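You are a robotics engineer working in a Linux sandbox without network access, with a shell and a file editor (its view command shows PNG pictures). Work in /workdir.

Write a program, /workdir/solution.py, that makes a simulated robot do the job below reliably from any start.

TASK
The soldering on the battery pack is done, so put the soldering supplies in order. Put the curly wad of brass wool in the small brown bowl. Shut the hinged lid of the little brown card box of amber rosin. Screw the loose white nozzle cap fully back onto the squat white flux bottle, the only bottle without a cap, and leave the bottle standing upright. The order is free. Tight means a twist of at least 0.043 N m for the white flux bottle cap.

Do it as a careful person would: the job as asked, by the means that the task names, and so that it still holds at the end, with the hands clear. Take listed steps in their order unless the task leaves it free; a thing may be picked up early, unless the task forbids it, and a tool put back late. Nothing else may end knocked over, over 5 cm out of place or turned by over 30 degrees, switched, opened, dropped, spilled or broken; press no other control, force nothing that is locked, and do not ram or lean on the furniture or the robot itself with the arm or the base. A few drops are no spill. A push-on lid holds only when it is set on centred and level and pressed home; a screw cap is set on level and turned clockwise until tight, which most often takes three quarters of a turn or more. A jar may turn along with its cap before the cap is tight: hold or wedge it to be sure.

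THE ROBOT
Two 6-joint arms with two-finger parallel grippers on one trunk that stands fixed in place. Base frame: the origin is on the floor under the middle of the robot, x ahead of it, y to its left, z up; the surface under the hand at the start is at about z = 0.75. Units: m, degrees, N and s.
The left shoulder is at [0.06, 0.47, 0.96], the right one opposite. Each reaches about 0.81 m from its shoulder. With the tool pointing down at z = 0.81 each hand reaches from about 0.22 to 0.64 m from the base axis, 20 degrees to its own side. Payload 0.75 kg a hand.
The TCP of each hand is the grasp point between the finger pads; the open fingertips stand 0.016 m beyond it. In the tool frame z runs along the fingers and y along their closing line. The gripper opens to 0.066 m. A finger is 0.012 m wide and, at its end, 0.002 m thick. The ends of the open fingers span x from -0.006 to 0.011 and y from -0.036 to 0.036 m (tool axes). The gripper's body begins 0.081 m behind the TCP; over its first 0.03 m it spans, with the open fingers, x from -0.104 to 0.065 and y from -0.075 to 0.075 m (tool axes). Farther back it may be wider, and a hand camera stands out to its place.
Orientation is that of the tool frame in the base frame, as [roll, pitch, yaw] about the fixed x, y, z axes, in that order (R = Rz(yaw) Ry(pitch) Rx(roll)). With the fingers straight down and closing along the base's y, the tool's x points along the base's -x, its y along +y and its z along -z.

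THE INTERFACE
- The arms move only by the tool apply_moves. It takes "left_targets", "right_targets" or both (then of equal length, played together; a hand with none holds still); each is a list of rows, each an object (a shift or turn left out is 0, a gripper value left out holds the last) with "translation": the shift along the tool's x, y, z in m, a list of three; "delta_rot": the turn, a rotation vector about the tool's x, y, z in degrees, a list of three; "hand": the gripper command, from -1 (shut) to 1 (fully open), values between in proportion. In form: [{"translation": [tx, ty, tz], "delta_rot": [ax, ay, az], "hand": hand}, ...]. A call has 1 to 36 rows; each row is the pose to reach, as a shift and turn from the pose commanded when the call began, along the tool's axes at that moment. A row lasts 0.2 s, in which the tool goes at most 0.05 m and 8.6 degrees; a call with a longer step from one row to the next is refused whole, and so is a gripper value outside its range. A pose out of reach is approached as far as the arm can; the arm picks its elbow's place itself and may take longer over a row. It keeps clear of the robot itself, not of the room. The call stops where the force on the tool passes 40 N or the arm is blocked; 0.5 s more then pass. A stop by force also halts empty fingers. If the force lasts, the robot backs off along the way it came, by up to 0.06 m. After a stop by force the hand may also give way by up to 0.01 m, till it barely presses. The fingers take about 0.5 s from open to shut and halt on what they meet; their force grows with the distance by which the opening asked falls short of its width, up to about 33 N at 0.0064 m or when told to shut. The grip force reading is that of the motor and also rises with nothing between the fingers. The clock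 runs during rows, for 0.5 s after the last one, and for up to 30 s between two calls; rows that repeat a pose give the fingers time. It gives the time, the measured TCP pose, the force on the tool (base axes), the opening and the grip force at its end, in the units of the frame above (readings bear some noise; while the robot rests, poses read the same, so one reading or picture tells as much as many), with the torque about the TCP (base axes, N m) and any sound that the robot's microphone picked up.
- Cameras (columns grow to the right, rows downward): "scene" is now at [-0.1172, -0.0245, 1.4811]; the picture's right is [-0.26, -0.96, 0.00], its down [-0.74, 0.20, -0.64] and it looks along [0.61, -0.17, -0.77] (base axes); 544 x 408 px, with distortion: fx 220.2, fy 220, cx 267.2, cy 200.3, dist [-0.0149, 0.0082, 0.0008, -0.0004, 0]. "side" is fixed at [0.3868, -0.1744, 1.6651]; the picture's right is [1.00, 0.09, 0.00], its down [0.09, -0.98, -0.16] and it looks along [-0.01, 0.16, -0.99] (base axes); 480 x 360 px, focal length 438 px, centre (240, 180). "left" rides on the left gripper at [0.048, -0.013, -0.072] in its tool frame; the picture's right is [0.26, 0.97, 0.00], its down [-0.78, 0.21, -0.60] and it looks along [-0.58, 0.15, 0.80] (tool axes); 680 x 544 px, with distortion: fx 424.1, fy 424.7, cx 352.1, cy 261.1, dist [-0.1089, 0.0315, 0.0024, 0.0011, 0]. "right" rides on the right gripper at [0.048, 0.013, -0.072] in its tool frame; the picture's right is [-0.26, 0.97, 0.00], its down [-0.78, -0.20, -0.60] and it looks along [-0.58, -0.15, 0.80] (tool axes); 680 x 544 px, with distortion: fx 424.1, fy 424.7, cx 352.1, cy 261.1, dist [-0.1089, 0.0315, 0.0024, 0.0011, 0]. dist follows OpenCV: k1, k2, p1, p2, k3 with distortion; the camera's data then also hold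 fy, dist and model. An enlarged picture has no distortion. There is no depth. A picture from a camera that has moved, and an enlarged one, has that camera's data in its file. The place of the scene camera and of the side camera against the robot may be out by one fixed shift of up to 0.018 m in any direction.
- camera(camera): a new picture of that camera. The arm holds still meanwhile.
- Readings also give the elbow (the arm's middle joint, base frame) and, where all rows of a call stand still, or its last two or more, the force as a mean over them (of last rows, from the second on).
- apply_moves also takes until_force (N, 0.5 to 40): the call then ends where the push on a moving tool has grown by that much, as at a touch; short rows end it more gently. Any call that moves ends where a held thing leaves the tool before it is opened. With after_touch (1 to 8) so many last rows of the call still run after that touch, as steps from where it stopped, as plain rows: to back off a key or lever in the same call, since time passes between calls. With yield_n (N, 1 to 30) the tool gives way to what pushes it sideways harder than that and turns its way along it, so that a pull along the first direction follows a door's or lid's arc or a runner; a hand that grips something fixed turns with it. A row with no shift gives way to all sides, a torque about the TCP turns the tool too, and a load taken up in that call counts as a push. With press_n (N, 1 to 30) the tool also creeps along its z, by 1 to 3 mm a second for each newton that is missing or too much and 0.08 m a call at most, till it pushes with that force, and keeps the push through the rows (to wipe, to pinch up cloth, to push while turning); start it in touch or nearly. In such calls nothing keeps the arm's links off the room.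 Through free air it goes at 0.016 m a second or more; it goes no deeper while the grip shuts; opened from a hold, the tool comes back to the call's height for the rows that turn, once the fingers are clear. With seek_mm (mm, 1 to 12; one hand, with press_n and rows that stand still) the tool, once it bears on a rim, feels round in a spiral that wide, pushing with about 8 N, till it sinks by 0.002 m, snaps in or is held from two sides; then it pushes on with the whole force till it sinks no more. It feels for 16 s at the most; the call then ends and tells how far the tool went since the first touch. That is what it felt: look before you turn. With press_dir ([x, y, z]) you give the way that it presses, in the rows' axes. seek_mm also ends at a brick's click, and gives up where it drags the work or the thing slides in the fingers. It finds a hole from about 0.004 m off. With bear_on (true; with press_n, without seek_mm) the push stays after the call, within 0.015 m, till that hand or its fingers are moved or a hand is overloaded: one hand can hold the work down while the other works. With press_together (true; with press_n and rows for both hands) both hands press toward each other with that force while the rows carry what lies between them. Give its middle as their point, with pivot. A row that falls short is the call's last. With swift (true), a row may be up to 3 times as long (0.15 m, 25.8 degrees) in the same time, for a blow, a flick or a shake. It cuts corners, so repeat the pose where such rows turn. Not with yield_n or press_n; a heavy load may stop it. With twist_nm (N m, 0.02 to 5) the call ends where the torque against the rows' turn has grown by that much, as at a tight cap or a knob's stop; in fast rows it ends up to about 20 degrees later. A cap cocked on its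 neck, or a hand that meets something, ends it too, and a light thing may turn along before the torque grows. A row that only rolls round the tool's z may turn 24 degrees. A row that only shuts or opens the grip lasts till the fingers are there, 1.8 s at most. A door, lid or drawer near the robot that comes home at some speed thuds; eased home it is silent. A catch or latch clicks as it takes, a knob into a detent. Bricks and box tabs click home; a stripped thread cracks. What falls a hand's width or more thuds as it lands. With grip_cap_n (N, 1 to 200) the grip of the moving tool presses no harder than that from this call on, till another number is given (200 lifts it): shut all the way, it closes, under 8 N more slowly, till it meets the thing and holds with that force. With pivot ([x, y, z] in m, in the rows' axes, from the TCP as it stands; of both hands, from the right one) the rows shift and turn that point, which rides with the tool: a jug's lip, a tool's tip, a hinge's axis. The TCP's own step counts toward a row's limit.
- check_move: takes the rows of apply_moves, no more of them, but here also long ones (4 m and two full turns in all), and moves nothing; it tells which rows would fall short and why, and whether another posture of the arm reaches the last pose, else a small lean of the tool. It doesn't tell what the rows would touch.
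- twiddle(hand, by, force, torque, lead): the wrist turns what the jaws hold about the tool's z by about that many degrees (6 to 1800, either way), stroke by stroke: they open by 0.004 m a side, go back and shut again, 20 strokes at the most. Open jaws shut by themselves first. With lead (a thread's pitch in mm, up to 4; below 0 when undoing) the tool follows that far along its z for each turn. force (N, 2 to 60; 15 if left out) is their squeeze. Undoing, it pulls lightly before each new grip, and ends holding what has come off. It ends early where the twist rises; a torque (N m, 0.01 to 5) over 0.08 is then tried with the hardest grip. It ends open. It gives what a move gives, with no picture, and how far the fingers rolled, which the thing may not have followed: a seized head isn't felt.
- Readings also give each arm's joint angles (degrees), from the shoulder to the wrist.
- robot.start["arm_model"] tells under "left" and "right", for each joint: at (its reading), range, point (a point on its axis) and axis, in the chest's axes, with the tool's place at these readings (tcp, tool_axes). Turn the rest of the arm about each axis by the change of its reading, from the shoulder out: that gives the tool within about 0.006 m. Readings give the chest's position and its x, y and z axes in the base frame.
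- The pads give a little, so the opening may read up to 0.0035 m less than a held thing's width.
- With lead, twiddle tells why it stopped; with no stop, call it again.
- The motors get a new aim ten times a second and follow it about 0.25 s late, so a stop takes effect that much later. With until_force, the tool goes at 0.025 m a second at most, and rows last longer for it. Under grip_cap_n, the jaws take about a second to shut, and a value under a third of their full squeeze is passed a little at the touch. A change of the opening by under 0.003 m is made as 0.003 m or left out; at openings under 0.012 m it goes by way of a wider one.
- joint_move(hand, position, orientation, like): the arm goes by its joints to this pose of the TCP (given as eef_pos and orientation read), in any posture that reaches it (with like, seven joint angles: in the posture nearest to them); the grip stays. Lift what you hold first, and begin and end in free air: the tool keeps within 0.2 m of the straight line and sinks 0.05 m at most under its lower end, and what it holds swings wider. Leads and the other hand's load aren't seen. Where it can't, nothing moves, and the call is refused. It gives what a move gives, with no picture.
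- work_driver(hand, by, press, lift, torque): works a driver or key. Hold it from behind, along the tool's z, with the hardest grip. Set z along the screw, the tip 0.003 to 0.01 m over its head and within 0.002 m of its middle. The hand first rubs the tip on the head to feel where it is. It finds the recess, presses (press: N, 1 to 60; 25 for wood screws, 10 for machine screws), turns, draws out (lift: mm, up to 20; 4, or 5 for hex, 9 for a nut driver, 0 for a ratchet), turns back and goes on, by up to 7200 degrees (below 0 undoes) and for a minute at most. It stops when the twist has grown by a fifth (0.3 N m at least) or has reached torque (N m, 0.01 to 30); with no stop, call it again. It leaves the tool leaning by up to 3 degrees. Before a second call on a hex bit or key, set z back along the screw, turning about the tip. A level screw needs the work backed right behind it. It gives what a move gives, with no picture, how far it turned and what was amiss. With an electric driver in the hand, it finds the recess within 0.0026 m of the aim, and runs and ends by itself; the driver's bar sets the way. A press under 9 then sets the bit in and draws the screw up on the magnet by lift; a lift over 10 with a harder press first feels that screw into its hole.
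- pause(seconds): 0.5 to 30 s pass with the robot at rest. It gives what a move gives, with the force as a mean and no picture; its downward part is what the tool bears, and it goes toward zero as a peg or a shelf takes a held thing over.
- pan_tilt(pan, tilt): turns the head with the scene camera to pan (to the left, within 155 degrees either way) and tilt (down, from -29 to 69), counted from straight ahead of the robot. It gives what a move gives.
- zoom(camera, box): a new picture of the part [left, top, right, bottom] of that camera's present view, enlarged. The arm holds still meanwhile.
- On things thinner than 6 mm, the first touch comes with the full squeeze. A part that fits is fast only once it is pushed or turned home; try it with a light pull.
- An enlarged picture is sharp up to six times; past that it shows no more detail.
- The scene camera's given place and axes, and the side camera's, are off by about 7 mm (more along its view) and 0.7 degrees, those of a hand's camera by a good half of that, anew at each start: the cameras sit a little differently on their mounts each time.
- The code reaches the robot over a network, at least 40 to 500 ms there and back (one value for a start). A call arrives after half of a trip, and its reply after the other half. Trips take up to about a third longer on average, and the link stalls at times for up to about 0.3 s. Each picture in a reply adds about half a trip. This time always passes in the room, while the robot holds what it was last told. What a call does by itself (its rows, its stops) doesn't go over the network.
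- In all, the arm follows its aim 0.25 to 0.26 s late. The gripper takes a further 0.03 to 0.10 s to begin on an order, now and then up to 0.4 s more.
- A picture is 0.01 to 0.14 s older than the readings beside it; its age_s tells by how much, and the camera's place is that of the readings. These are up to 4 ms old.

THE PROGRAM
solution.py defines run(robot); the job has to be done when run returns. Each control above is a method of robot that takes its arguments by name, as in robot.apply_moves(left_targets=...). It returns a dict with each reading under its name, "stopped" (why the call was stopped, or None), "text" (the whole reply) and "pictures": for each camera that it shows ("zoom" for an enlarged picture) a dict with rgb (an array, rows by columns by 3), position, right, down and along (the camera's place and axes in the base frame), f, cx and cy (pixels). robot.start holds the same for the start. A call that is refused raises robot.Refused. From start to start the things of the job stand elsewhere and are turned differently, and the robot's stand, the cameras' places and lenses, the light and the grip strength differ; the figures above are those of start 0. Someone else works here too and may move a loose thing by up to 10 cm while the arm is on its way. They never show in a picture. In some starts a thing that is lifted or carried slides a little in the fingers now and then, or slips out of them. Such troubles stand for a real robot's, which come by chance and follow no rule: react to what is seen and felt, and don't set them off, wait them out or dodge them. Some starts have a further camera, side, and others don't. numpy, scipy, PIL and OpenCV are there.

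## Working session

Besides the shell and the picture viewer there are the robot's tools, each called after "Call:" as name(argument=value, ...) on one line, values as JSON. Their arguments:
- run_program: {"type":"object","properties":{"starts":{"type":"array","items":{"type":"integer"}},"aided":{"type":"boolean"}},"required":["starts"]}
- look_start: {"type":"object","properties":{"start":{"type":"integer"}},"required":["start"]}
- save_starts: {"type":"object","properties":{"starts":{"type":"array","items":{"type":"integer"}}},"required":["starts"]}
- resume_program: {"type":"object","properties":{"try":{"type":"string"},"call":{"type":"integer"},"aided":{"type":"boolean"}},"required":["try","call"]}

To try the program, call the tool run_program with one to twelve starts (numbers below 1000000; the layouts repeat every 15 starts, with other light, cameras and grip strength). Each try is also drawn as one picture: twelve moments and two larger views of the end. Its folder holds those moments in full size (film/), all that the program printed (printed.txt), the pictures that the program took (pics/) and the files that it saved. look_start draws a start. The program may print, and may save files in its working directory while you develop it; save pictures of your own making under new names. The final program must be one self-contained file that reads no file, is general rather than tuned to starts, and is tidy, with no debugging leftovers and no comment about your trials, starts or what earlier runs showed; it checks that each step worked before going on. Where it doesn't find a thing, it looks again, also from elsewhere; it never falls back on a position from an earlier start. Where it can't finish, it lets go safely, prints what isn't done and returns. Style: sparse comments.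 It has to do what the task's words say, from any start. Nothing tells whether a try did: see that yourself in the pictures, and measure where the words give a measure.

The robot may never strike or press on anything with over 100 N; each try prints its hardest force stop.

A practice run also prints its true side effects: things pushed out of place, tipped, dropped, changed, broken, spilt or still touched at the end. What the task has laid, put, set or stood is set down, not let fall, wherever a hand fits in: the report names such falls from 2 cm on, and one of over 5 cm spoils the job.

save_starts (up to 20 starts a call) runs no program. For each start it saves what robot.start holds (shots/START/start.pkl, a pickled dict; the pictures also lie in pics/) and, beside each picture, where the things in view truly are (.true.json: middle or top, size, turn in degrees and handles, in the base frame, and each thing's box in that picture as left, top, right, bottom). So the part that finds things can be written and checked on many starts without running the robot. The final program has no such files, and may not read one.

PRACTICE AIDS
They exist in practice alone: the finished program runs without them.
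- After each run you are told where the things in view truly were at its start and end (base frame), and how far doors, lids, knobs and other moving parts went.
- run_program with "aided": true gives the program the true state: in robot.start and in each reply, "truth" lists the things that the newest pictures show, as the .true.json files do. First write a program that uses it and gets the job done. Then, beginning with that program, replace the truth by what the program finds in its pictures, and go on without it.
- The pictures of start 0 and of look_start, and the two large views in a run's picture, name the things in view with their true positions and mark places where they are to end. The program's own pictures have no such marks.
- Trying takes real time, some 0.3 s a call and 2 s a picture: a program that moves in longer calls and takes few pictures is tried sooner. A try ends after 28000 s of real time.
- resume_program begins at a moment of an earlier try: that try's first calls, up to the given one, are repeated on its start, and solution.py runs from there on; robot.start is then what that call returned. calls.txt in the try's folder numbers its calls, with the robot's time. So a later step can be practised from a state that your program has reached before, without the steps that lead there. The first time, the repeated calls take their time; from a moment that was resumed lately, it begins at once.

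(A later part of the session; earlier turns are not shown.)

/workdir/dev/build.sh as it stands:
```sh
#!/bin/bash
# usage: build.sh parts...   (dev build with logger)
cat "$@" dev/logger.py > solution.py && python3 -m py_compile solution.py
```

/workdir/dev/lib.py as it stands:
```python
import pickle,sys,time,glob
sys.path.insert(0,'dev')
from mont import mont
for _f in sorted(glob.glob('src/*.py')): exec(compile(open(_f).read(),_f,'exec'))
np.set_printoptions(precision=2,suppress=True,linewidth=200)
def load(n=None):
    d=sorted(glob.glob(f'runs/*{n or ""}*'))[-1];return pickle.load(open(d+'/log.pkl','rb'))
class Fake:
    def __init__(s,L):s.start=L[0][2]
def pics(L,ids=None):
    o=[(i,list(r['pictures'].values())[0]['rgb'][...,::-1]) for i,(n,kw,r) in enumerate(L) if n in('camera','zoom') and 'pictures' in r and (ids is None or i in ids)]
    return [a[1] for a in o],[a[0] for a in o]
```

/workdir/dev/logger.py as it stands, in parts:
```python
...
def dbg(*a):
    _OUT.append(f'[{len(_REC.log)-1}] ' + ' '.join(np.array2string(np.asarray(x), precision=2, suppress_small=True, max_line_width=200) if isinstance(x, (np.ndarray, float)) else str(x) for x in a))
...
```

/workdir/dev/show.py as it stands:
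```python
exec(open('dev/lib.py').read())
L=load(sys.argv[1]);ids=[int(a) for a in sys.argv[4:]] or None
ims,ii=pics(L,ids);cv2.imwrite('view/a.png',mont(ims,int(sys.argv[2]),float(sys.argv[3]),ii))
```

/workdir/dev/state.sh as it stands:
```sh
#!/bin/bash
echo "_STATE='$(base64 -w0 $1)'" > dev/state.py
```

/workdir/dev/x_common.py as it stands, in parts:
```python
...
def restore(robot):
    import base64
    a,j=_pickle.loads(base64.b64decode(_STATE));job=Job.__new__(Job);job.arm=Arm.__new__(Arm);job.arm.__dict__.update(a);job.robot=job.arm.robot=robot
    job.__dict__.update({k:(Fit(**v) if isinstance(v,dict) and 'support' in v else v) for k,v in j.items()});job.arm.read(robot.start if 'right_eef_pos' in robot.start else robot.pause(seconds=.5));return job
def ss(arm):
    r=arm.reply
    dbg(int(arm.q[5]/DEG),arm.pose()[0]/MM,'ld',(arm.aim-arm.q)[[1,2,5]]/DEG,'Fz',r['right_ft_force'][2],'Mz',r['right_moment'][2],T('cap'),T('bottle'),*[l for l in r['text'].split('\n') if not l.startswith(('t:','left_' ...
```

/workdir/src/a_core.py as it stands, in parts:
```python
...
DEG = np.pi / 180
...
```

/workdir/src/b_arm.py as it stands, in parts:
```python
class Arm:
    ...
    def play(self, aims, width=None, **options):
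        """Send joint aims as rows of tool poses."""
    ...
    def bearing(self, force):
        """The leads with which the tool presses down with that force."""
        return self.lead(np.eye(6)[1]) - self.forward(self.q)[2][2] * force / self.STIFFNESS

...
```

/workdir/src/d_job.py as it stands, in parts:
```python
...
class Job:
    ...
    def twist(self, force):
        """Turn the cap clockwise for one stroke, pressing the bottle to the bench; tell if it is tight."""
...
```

Call:
run_program(starts=[0], aided=true)

```text
start 0: the program ran to its end; ended at 196 s after 138 calls; force stops 0; side effects: none; picture: runs/016_start0/film.png
truly, at the start (base frame, m): brass wool wad middle [0.479, -0.039, 0.758], turned 97.0 degrees; brown scrap bowl middle [0.516, -0.245, 0.764], turned -114.0 degrees; rosin box lid middle [0.469, 0.07, 0.779], turned to 110.0 degrees (shut 0.0, open 140.0); white flux bottle middle [0.567, -0.031, 0.785], turned 132.0 degrees; red balance wire middle [0.281, 0.131, 0.798]; white balance wire middle [0.272, 0.115, 0.797]; yellow balance wire middle [0.278, 0.14, 0.795]; red power lead middle [0.225, 0.112, 0.79]; bare battery pack middle [0.297, 0.124, 0.773], turned -106.0 degrees; work lamp head middle [0.512, 0.243, 0.919], turned to -0.0 degrees (shut -35.0, open 35.0); grey power lead middle [0.359, 0.191, 0.779]; iron switch middle [0.304, -0.115, 0.773], turned to -12.0 degrees (shut -12.0, open 12.0); solder wire middle [0.413, 0.192, 0.78]; combination pliers middle [0.352, -0.251, 0.758], turned -90.0 degrees; soldering iron middle [0.328, -0.067, 0.76], turned -118.0 degrees; pliers handle middle [0.324, -0.273, 0.758], turned to 0.0 degrees (shut 0.0, open 32.0)
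truly, at the end (base frame, m): brass wool wad middle [0.415, -0.074, 0.758], turned 90.0 degrees; brown scrap bowl middle [0.516, -0.245, 0.764], turned -114.0 degrees; rosin box lid middle [0.447, 0.069, 0.765], turned to -0.0 degrees (shut 0.0, open 140.0); white flux bottle middle [0.45, -0.133, 0.785], turned 105.0 degrees; white flux bottle cap middle [0.45, -0.133, 0.827], turned -28.0 degrees; iron switch middle [0.304, -0.115, 0.773], turned to -12.0 degrees (shut -12.0, open 12.0); combination pliers middle [0.352, -0.251, 0.758], turned -90.0 degrees; soldering iron middle [0.328, -0.067, 0.76], turned -118.0 degrees; pliers handle middle [0.324, -0.273, 0.758], turned to 0.0 degrees (shut 0.0, open 32.0); iron cord middle [0.331, -0.344, 0.683]; rosin box middle [0.449, 0.069, 0.757], turned -90.0 degrees; work lamp head middle [0.512, 0.243, 0.919], turned to -0.0 degrees (shut -35.0, open 35.0); white balance wire middle [0.272, 0.115, 0.797]; bare battery pack middle [0.297, 0.124, 0.773], turned -106.0 degrees; red balance wire middle [0.281, 0.131, 0.798]; yellow balance wire middle [0.278, 0.14, 0.795]
truly, parts that move: rosin box lid turns from 0 (shut) to 140 (open) degrees: 110 at the start, -0 to 110 on the way, -0 at the end; work lamp head turns from -35 (shut) to 35 (open) degrees: -0 at the start, -0 to -0 on the way, -0 at the end; iron switch turns from -12 (shut) to 12 (open) degrees: -12 at the start, -12 to -12 on the way, -12 at the end; pliers handle turns from 0 (shut) to 32 (open) degrees: 0 at the start, 0 to 0 on the way, 0 at the end; tweezers leg turns from 0 (shut) to 5 (open) degrees: -0 at the start, -0 to -0 on the way, -0 at the end; glue gun trigger turns from 0 (shut) to 20 (open) degrees: -0 at the start, -0 to -0 on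 the way, -0 at the end
stow_wool the grip missed the wool
```

```bash
cd /workdir; cat $(ls -d runs/*|tail -1)/dbg.txt
```

```text
[8] best 0.06 [44.67 26.54 69.38  0.02 84.1   4.5 ]
[12] body 1. 1. 752.89
[12] sight bottle 0.22 [563.62 -31.46 750.04] [63.62 68.54] [[0.567, -0.031, 0.785], 132.0, 0]
[12] body 1. 1. 751.58
[12] sight cap 0.22 [ 536.56 -114.34  750.47] [ 36.56 -14.34] [[0.54, -0.115, 0.768], -90.0, 0]
[12] sight wool 0.22 [471.5 -36.  758. ] [-28.5  64. ] [[0.479, -0.039, 0.758], 97.0, 0]
[12] sight bowl 0.22 [ 513. -243.  750.] [  13. -143.] [[0.516, -0.245, 0.764], -114.0, 0]
[12] sight box 0.22 False False [[0.45, 0.07, 0.757], -90.0, 0]
[12] best 0.3 [53.93 34.75 59.46 -0.47 75.2   4.58]
[15] sight box 0.22 [443.21  69.3  748.85] [-56.79  19.3 ] [[0.45, 0.07, 0.757], -90.0, 0]
[15] missing []
[15] STEP stow_wool
[15] best 2.88 [ 43.41  45.85  62.05   4.5   60.09 160.47]
[19] sight wool 0.03 [477.  -37.5 758. ] [ 5.5 -1.5] [[0.479, -0.039, 0.758], 97.0, 0]
[20] sight wool 0.03 [477.  -37.5 758. ] [0. 0.] [[0.479, -0.039, 0.758], 97.0, 0]
[24] settled [-0.46 -0.31 -2.65] [[0.415, -0.074, 0.758], 90.0, 0]
[26] clasp p [484.51 -42.83 766.22] q5 160.16 lead [-0.01 -1.69 -0.15 -0.01 -0.31  0.08] F [-10.3, -10.6, -1.0] Mz -0.05 w 0.0 0.1 
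[26] TROUBLE the grip missed the wool
[28] STEP shut_box
[28] best 0.78 [ 49.8   55.72  50.44  13.81  45.46 133.47]
[31] sight box 0.03 [447.28  68.62 745.7 ] [ 4.06 -0.68] [[0.45, 0.07, 0.757], -90.0, 0]
[32] sight box 0.03 [447.14  68.26 745.59] [-0.14 -0.37] [[0.45, 0.07, 0.757], -90.0, 0]
[36] lid p [426.23  57.69 775.63] q5 133.38 lead [-0.03  0.21 -0.1   0.02  0.56 -0.08] F [-3.0, -3.6, 7.8] Mz -0.1 w 0.0226 1. 
[36] [-0.73 -0.96 -1.12]
[39] shut [447.29  67.98 750.55] 0.73 [[0.447, 0.069, 0.765], -0.0] [[0.449, 0.069, 0.757], -90.0, 0]
[39] STEP cap_bottle
[39] best 0.06 [46.17 14.27 88.02  0.3  77.08  5.41]
[42] spot [ 444.46 -135.76  750.  ] 44.95039
[42] best 0.4 [40.94 45.18 66.39  0.29 37.81  0.17]
[45] body 1. 1. 748.86
[45] sight bottle 0.03 [563.56 -33.77 749.78] [-0.06 -2.31] [[0.567, -0.031, 0.785], 132.0, 0]
[47] body 0.81 1. 749.82
[47] sight bottle 0.03 [564.93 -32.66 750.01] [1.37 1.11] [[0.567, -0.031, 0.785], 132.0, 0]
[48] settled [ 0.31 -0.11 -0.98]
[49] body 0.81 1. 750.04
[49] sight bottle 0.03 [565.55 -32.27 750.07] [0.62 0.39] [[0.567, -0.031, 0.785], 132.0, 0]
[51] clasp p [561.98 -35.46 795.57] q5 -0.06 lead [ 0.01 -1.65 -0.18 -0.08 -0.21 -0.02] F [10.7, 9.1, 0.5] Mz 0.01 w 0.0481 11.7 
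[51] best 1.19 [40.79 52.14 52.95  0.26 44.02 -0.06]
[54] hold [18.8  -0.07 42.5 ] [-29.07   0.01 -49.37] 0.81 [[0.447, -0.134, 0.795], 106.0, 0]
[55] down p [ 439.76 -136.55  795.78] q5 74.55 lead [ 0.11 -0.16 -0.27 -0.36 -0.23  0.52] F [-1.6, -2.4, 7.0] Mz -0.27 w 0.0476 12.9 
[59] body 0.95 0.77 749.35
[59] sight bottle 0.03 [ 443.71 -134.92  749.74] [-1.38  0.5 ] [[0.449, -0.133, 0.785], 106.0, 0]
[59] best 0.06 [41.91 14.53 87.87  0.12 77.06  5.38]
[62] spot [ 567.8  -321.94  750.  ] 31.359694
[62] best 0.53 [  38.17   47.41   63.38   -3.94   57.19 -161.52]
[66] body 0.99 1. 750.7
[66] sight cap 0.03 [ 537.4  -116.06  750.26] [ 0.84 -1.72] [[0.54, -0.115, 0.768], -90.0, 0]
[68] body 1. 1. 749.82
[68] sight cap 0.03 [ 537.   -117.08  749.91] [-0.4  -1.02] [[0.54, -0.115, 0.768], -90.0, 0]
[69] settled [-0.06  0.12 -1.64]
[70] body 0.98 1. 750.28
[70] sight cap 0.03 [ 536.88 -117.18  750.09] [-0.12 -0.1 ] [[0.54, -0.115, 0.768], -90.0, 0]
[72] clasp p [ 532.94 -118.84  766.21] q5 -161.7 lead [-0.   -1.69 -0.51 -0.   -0.05 -0.11] F [-9.0, -7.3, 0.0] Mz 0.06 w 0.0203 11.7 
[72] best 0.83 [  37.59   52.98   59.56   -3.62   55.97 -161.84]
[75] hold [ 0.15 -0.16 15.98] [ 10.22   0.36 -56.38] 0.95 [[0.572, -0.319, 0.78], -131.0, 1]
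[76] down p [ 566.59 -320.14  766.41] q5 -125.85 lead [ 0.05 -0.06 -0.48 -0.26 -0.18  0.49] F [-12.3, -3.4, 8.5] Mz -0.04 w 0.02 12.9 
[80] body 1. 1. 750.32
[80] sight cap 0.03 [ 571.45 -320.74  750.12] [2.09 0.73] [[0.575, -0.319, 0.768], -131.0, 0]
[80] best 0. [ 16.22  45.12  66.47   0.57  67.62 -90.18]
[83] body 1. 1. 750.12
[83] sight cap 0.03 [ 572.04 -320.75  750.05] [ 0.59 -0.01] [[0.575, -0.319, 0.768], -131.0, 0]
[85] body 0.96 1. 750.07
[85] sight cap 0.03 [ 571.48 -320.52  750.02] [-0.56  0.23] [[0.575, -0.319, 0.768], -131.0, 0]
[90] settled [ 0.57 -0.53  0.84]
[91] body 0.98 1. 750.19
[91] sight cap 0.03 [ 571.14 -320.62  750.06] [-0.34 -0.1 ] [[0.575, -0.319, 0.768], -131.0, 0]
[93] clasp p [ 572.74 -320.57  770.61] q5 -90.29 lead [-0.01 -1.68 -0.26  0.23 -0.01 -0.11] F [-2.2, -0.1, -0.3] Mz -0.01 w 0.0203 12.4 
[97] hold [-0.26  0.08 20.38] [  0.36  -0.2  -57.29] 0.96 [[0.579, -0.319, 0.785], -130.0, 0]
[101] body 0.99 0.74 749.49
[101] sight bottle 0.03 [ 445.73 -135.51  749.84] [ 2.01 -0.59] [[0.449, -0.133, 0.785], 106.0, 0]
[103] body 0.99 0.67 749.59
[103] sight bottle 0.03 [ 446.1  -135.21  749.86] [0.37 0.3 ] [[0.449, -0.133, 0.785], 106.0, 0]
[106] hover [-0.13 -0.04  0.1 ] [[0.448, -0.133, 0.839], -32.0, 0] [[0.449, -0.133, 0.785], 106.0, 0]
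[106] saved
[108] seat [ 0.94  0.79 65.49] [[0.449, -0.133, 0.831], -31.0, 0] [[0.449, -0.133, 0.785], 106.0, 0]
[108] seat p [ 447.02 -134.52  835.88] q5 -160.78 lead [ 0.04  0.09 -0.02 -0.11 -0.19  0.38] F [1.3, 1.3, 10.7] Mz -0.06 w 0.0198 31.3 
[108] saved
[110] -121 [ 447.02 -134.72  835.18] ld [0.96 0.18 0.64] Fz 15.2 Mz 0.09 [[0.449, -0.133, 0.831], -71.0, 0] [[0.449, -0.132, 0.785], 106.0, 0]
[111] -81 [ 446.82 -134.92  834.79] ld [0.93 0.15 0.23] Fz 12.3 Mz 0.06 [[0.449, -0.133, 0.83], -111.0, 0] [[0.449, -0.132, 0.785], 105.0, 0]
[112] -41 [ 447.01 -135.32  834.19] ld [0.83 0.23 0.47] Fz 12.3 Mz 0.09 [[0.449, -0.133, 0.83], -151.0, 0] [[0.449, -0.133, 0.785], 105.0, 0]
[113] -1 [ 446.71 -135.42  833.7 ] ld [0.73 0.31 0.37] Fz 11.1 Mz 0.09 [[0.449, -0.133, 0.829], 169.0, 0] [[0.449, -0.133, 0.785], 105.0, 0]
[114] 38 [ 446.4  -135.13  833.19] ld [0.66 0.32 0.28] Fz 17.6 Mz 0.04 [[0.449, -0.133, 0.829], 129.0, 0] [[0.449, -0.133, 0.785], 105.0, 0]
[115] 78 [ 446.01 -135.23  832.9 ] ld [0.63 0.33 0.36] Fz 10.2 Mz 0.1 [[0.449, -0.133, 0.828], 89.0, 0] [[0.449, -0.133, 0.785], 105.0, 0]
[116] 118 [ 446.1  -135.13  832.3 ] ld [0.59 0.26 0.64] Fz 12.3 Mz 0.07 [[0.449, -0.133, 0.828], 50.0, 0] [[0.449, -0.133, 0.785], 105.0, 0]
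[117] 158 [ 446.21 -135.43  831.9 ] ld [0.56 0.24 0.31] Fz 11.7 Mz 0.04 [[0.449, -0.134, 0.828], 9.0, 0] [[0.449, -0.133, 0.785], 105.0, 0]
[122] body 0.93 0.9 749.97
[122] sight bottle 0.03 [ 445.29 -135.2   749.9 ] [-0.81  0.01] [[0.449, -0.133, 0.785], 105.0, 0]
[122] regrip [2.48 0.71 5.3 ] [[0.449, -0.133, 0.828], 9.0, 0]
[127] regrip p [ 445.23 -135.36  828.46] q5 -159.37 lead [ 0.   -1.66 -0.27  0.08 -0.03  0.07] F [-4.2, -2.3, 0.2] Mz 0.02 w 0.0205 11.9 
[129] saved
[131] -120 [ 444.94 -135.16  827.56] ld [0. 0. 0.] Fz 0.9 Mz -0.1 [[0.449, -0.133, 0.827], -29.0, 0] [[0.45, -0.133, 0.785], 104.0, 0] stopped in row 6 (right hand): the torque grew by the amount asked; the commanded pose is now the measured one
[134] best 0.09 [ 43.47  13.69 111.37  -1.13  34.16   3.55]
[138] body 1. 1. 750.55
[138] sight bottle 0.03 [ 445.56 -136.41  750.22] [ 0.27 -1.22] [[0.45, -0.133, 0.785], 105.0, 0]
[138] [[0.45, -0.133, 0.827], -28.0, 0]
```

```bash
cd /workdir; python3 dev/show.py 016 4 .62 15 19 24 31 39 42 62 103 106 108 122 138
```

```text
(no output)
```

View /workdir/view/a.png

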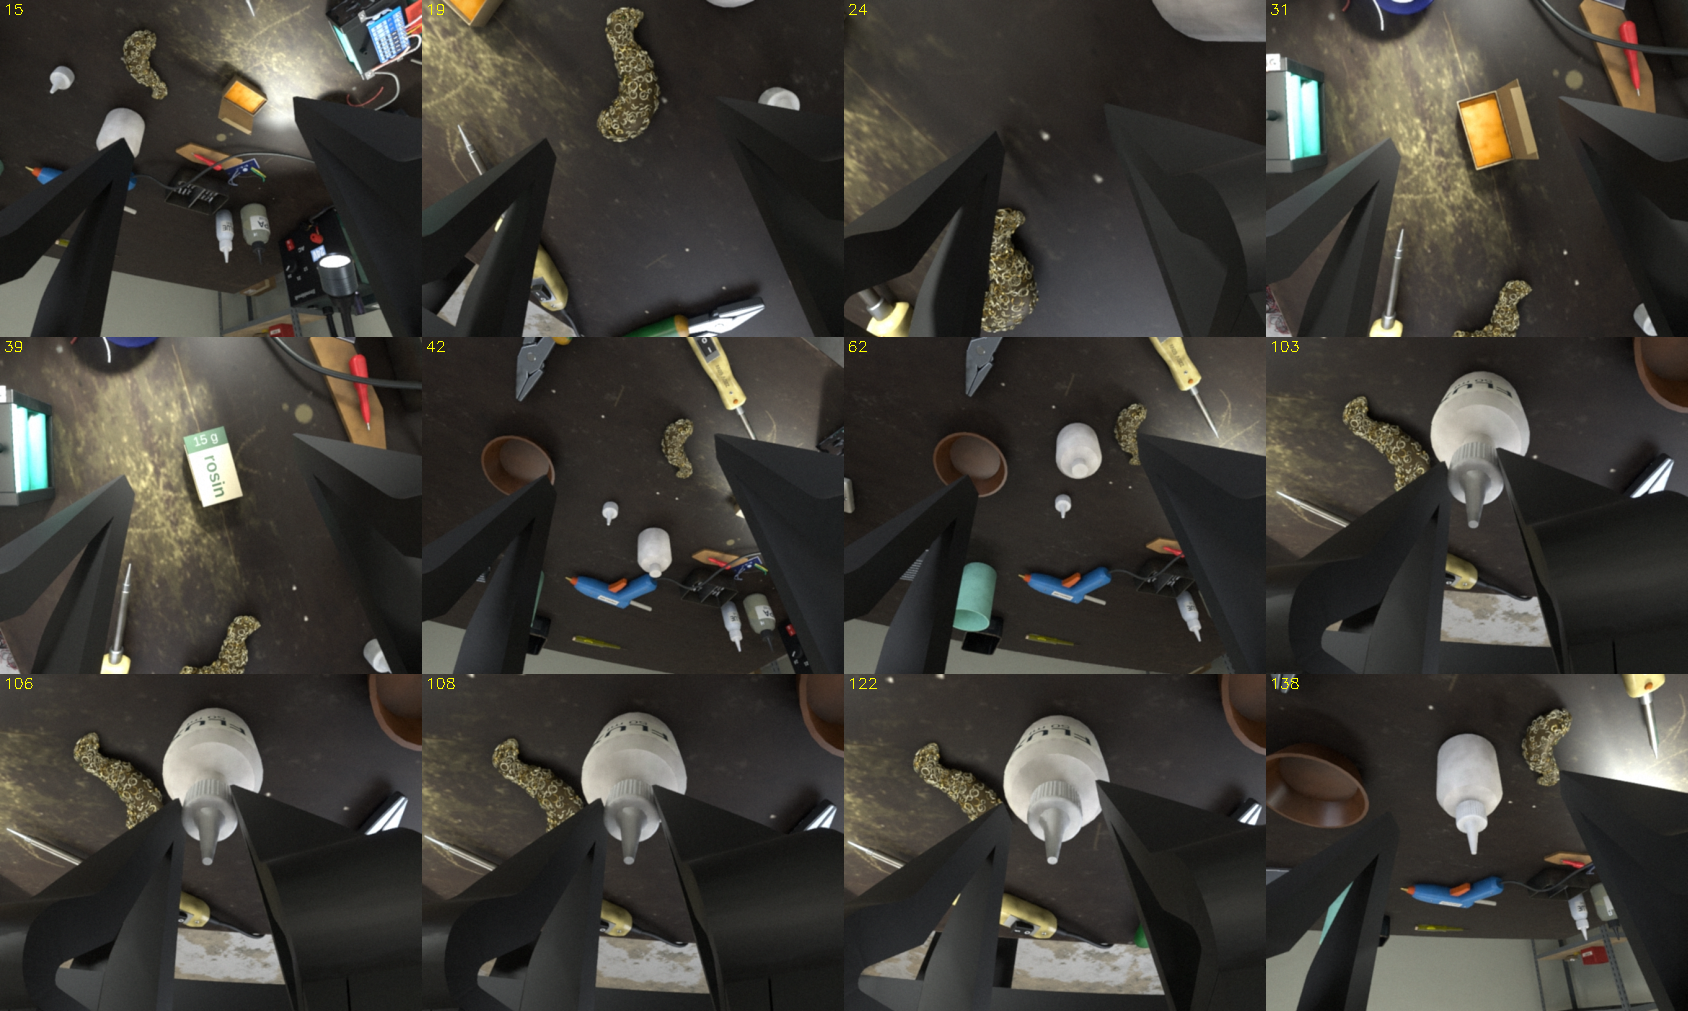

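```bash
cd /workdir; dev/state.sh runs/016_start0/state129.pkl; cat > dev/e10.py <<'EOF'
def run(robot):
    job=restore(robot);arm=job.arm
    job.twist(14)
    for F,tw in((14,.06),(14,.09),(14,.12),(22,.12),(22,.16),(30,.2),(30,.3)):
        aim=arm.q+arm.bearing(F);arm.play(np.linspace(arm.aim,aim,4)[1:]);dbg(F,tw);ss(arm)
        arm.play([aim+np.eye(6)[5]*k*2*DEG for k in range(1,11)],twist_nm=tw);ss(arm)
EOF
dev/build.sh src/*.py dev/x_common.py dev/state.py dev/e10.py; sed -n '128,134p' runs/016_start0/calls.txt | cut -c1-150
```

```text
128 180.0 s apply_moves
129 181.4 s apply_moves
130 182.7 s apply_moves
131 185.9 s apply_moves
132 186.7 s apply_moves
133 187.7 s apply_moves
134 189.4 s apply_moves
```

Call:
resume_program(try="016_start0", call=129, aided=true)

```text
start 0: the program ran to its end; ended at 220 s after 23 calls; force stops 5, the hardest at 54 N; side effects: flux bottle is still touched; flux bottle/cap is still touched; picture: runs/017_start0/film.png
truly, at the start (base frame, m): brass wool wad middle [0.479, -0.039, 0.758], turned 97.0 degrees; brown scrap bowl middle [0.516, -0.245, 0.764], turned -114.0 degrees; rosin box lid middle [0.469, 0.07, 0.779], turned to 110.0 degrees (shut 0.0, open 140.0); white flux bottle middle [0.567, -0.031, 0.785], turned 132.0 degrees; red balance wire middle [0.281, 0.131, 0.798]; white balance wire middle [0.272, 0.115, 0.797]; yellow balance wire middle [0.278, 0.14, 0.795]; red power lead middle [0.225, 0.112, 0.79]; bare battery pack middle [0.297, 0.124, 0.773], turned -106.0 degrees; work lamp head middle [0.512, 0.243, 0.919], turned to -0.0 degrees (shut -35.0, open 35.0); grey power lead middle [0.359, 0.191, 0.779]; iron switch middle [0.304, -0.115, 0.773], turned to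 -12.0 degrees (shut -12.0, open 12.0); solder wire middle [0.413, 0.192, 0.78]; combination pliers middle [0.352, -0.251, 0.758], turned -90.0 degrees; soldering iron middle [0.328, -0.067, 0.76], turned -118.0 degrees; pliers handle middle [0.324, -0.273, 0.758], turned to 0.0 degrees (shut 0.0, open 32.0)
truly, at the end (base frame, m): brass wool wad middle [0.415, -0.074, 0.758], turned 90.0 degrees; brown scrap bowl middle [0.516, -0.245, 0.764], turned -114.0 degrees; rosin box lid middle [0.447, 0.069, 0.765], turned to -0.0 degrees (shut 0.0, open 140.0); white flux bottle middle [0.447, -0.136, 0.785], turned -176.0 degrees; white flux bottle cap middle [0.447, -0.137, 0.827], turned 46.0 degrees; soldering iron middle [0.328, -0.067, 0.76], turned -118.0 degrees; iron switch middle [0.304, -0.115, 0.773], turned to -12.0 degrees (shut -12.0, open 12.0); combination pliers middle [0.352, -0.251, 0.758], turned -90.0 degrees; pliers handle middle [0.324, -0.273, 0.758], turned to 0.0 degrees (shut 0.0, open 32.0); rosin box middle [0.449, 0.069, 0.757], turned -90.0 degrees; plywood slat middle [0.559, 0.094, 0.752], turned -90.0 degrees; iron cord middle [0.331, -0.344, 0.683]; red test probe middle [0.564, 0.093, 0.759], turned -94.0 degrees; glue gun trigger middle [0.694, -0.038, 0.763], turned to -0.0 degrees (shut 0.0, open 20.0); glue gun middle [0.693, -0.033, 0.763], turned -98.0 degrees; work lamp head middle [0.512, 0.243, 0.919], turned to -0.0 degrees (shut -35.0, open 35.0)
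truly, parts that move: rosin box lid turns from 0 (shut) to 140 (open) degrees: 110 at the start, -0 to 110 on the way, -0 at the end; work lamp head turns from -35 (shut) to 35 (open) degrees: -0 at the start, -0 to -0 on the way, -0 at the end; iron switch turns from -12 (shut) to 12 (open) degrees: -12 at the start, -12 to -12 on the way, -12 at the end; pliers handle turns from 0 (shut) to 32 (open) degrees: 0 at the start, 0 to 0 on the way, 0 at the end; tweezers leg turns from 0 (shut) to 5 (open) degrees: -0 at the start, -0 to -0 on the way, -0 at the end; glue gun trigger turns from 0 (shut) to 20 (open) degrees: -0 at the start, -0 to -0 on the way, -0 at the end
```

```bash
cd /workdir; cat $(ls -d runs/*|tail -1)/dbg.txt | cut -c1-210
```

```text
[2] -119 [ 445.12 -135.26  827.85] ld [1.9  0.58 0.62] Fz 21.6 Mz 0.15 [[0.449, -0.133, 0.827], -30.0, 0] [[0.449, -0.133, 0.785], 104.0, 0]
[3] -80 [ 444.22 -135.87  827.37] ld [1.87 0.53 1.19] Fz 20.8 Mz 0.21 [[0.448, -0.135, 0.827], -69.0, 0] [[0.448, -0.135, 0.785], 68.0, 0]
[4] -40 [ 444.62 -135.97  827.17] ld [1.81 0.59 1.03] Fz 20.4 Mz 0.24 [[0.448, -0.135, 0.827], -109.0, 0] [[0.448, -0.135, 0.785], 29.0, 0]
[5] 0 [ 444.32 -135.87  826.97] ld [1.78 0.6  1.2 ] Fz 20.4 Mz 0.2 [[0.447, -0.134, 0.827], -148.0, 0] [[0.446, -0.134, 0.785], -10.0, 0]
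[6] 39 [ 444.51 -135.67  826.77] ld [1.77 0.58 1.12] Fz 20.1 Mz 0.23 [[0.446, -0.133, 0.827], 174.0, 0] [[0.446, -0.133, 0.785], -48.0, 0]
[7] 79 [ 444.11 -135.88  826.57] ld [1.73 0.61 0.89] Fz 20.8 Mz 0.16 [[0.446, -0.133, 0.827], 135.0, 0] [[0.446, -0.133, 0.785], -87.0, 0]
[8] 119 [ 443.72 -136.28  826.18] ld [1.72 0.54 0.93] Fz 21.3 Mz 0.16 [[0.446, -0.133, 0.827], 96.0, 0] [[0.446, -0.133, 0.785], -126.0, 0]
[9] 158 [ 443.62 -136.08  825.98] ld [1.65 0.65 1.11] Fz 21.5 Mz 0.19 [[0.447, -0.132, 0.827], 58.0, 0] [[0.447, -0.132, 0.785], -165.0, 0]
[10] 14 0.06
[10] 158 [ 443.72 -135.98  825.68] ld [ 1.96  0.77 -0.05] Fz 25.7 Mz -0.05 [[0.447, -0.132, 0.827], 58.0, 0] [[0.447, -0.132, 0.785], -165.0, 0]
[11] 165 [ 443.21 -136.29  824.4 ] ld [0. 0. 0.] Fz 0.6 Mz -0.03 [[0.447, -0.133, 0.827], 56.0, 0] [[0.447, -0.133, 0.785], -167.0, 0] stopped in row 5 (right hand): the torque grew by the amount asked; the com
[12] 14 0.09
[12] 165 [ 443.31 -136.39  824.19] ld [1.97 0.76 0.54] Fz 16.7 Mz -0.03 [[0.447, -0.133, 0.827], 56.0, 0] [[0.447, -0.133, 0.785], -167.0, 0]
[13] 166 [ 443.41 -136.39  824.39] ld [0. 0. 0.] Fz -0.4 Mz -0.11 [[0.447, -0.133, 0.827], 55.0, 0] [[0.447, -0.133, 0.785], -168.0, 0] stopped in row 3 (right hand): the torque grew by the amount asked; the co
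[14] 14 0.12
[14] 166 [ 443.5  -136.49  824.09] ld [1.92 0.85 0.13] Fz 17. Mz 0.02 [[0.447, -0.133, 0.827], 55.0, 0] [[0.447, -0.133, 0.785], -168.0, 0]
[15] 169 [ 443.41 -136.39  824.29] ld [0. 0. 0.] Fz 0. Mz -0.08 [[0.447, -0.133, 0.827], 52.0, 0] [[0.447, -0.133, 0.785], -171.0, 0] stopped in row 3 (right hand): the torque grew by the amount asked; the comm
[16] 22 0.12
[16] 169 [ 442.49 -137.3   822.2 ] ld [3.29 1.1  0.1 ] Fz 23.2 Mz 0.04 [[0.447, -0.134, 0.827], 52.0, 1] [[0.447, -0.133, 0.785], -171.0, 1]
[17] 175 [ 441.97 -138.8   821.21] ld [0. 0. 0.] Fz 20.6 Mz 0.16 [[0.446, -0.135, 0.827], 47.0, 0] [[0.446, -0.135, 0.785], -175.0, 0] right hand out of reach, approached as far as the arm can: row 5 (row 5: jo
[18] 22 0.16
[18] 175 [ 441.36 -139.01  819.42] ld [0. 0. 0.] Fz -0.2 Mz 0.01 [[0.446, -0.135, 0.827], 47.0, 0] [[0.446, -0.135, 0.785], -176.0, 0] stops so far: 1, the hardest at 49 N stopped in row 3 (right hand): the for
[19] 175 [ 441.44 -139.5   819.21] ld [0. 0. 0.] Fz 18.2 Mz 0.1 [[0.446, -0.136, 0.827], 47.0, 1] [[0.446, -0.135, 0.785], -176.0, 0] right hand out of reach, approached as far as the arm can: row 1 (row 1: joi
[20] 30 0.2
[20] 175 [ 441.44 -139.9   819.7 ] ld [0. 0. 0.] Fz 0.4 Mz -0.02 [[0.446, -0.136, 0.827], 47.0, 1] [[0.446, -0.136, 0.785], -176.0, 0] stops so far: 2, the hardest at 54 N stopped in row 3 (right hand): the for
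[21] 175 [ 441.71 -140.29  819.79] ld [0. 0. 0.] Fz 1.5 Mz -0.06 [[0.446, -0.136, 0.827], 47.0, 1] [[0.446, -0.136, 0.785], -176.0, 1] right hand out of reach, approached as far as the arm can: row 3 (row 3: jo
[22] 30 0.3
[22] 175 [ 441.62 -140.3   819.69] ld [0. 0. 0.] Fz 2.3 Mz -0.04 [[0.446, -0.136, 0.827], 47.0, 1] [[0.446, -0.136, 0.785], -176.0, 1] stops so far: 4, the hardest at 54 N stopped in row 3 (right hand): the for
[23] 175 [ 442.19 -140.69  819.78] ld [0. 0. 0.] Fz 1.1 Mz -0.09 [[0.447, -0.137, 0.827], 46.0, 1] [[0.447, -0.136, 0.785], -176.0, 1] right hand out of reach, approached as far as the arm can: row 4 (row 4: jo
```

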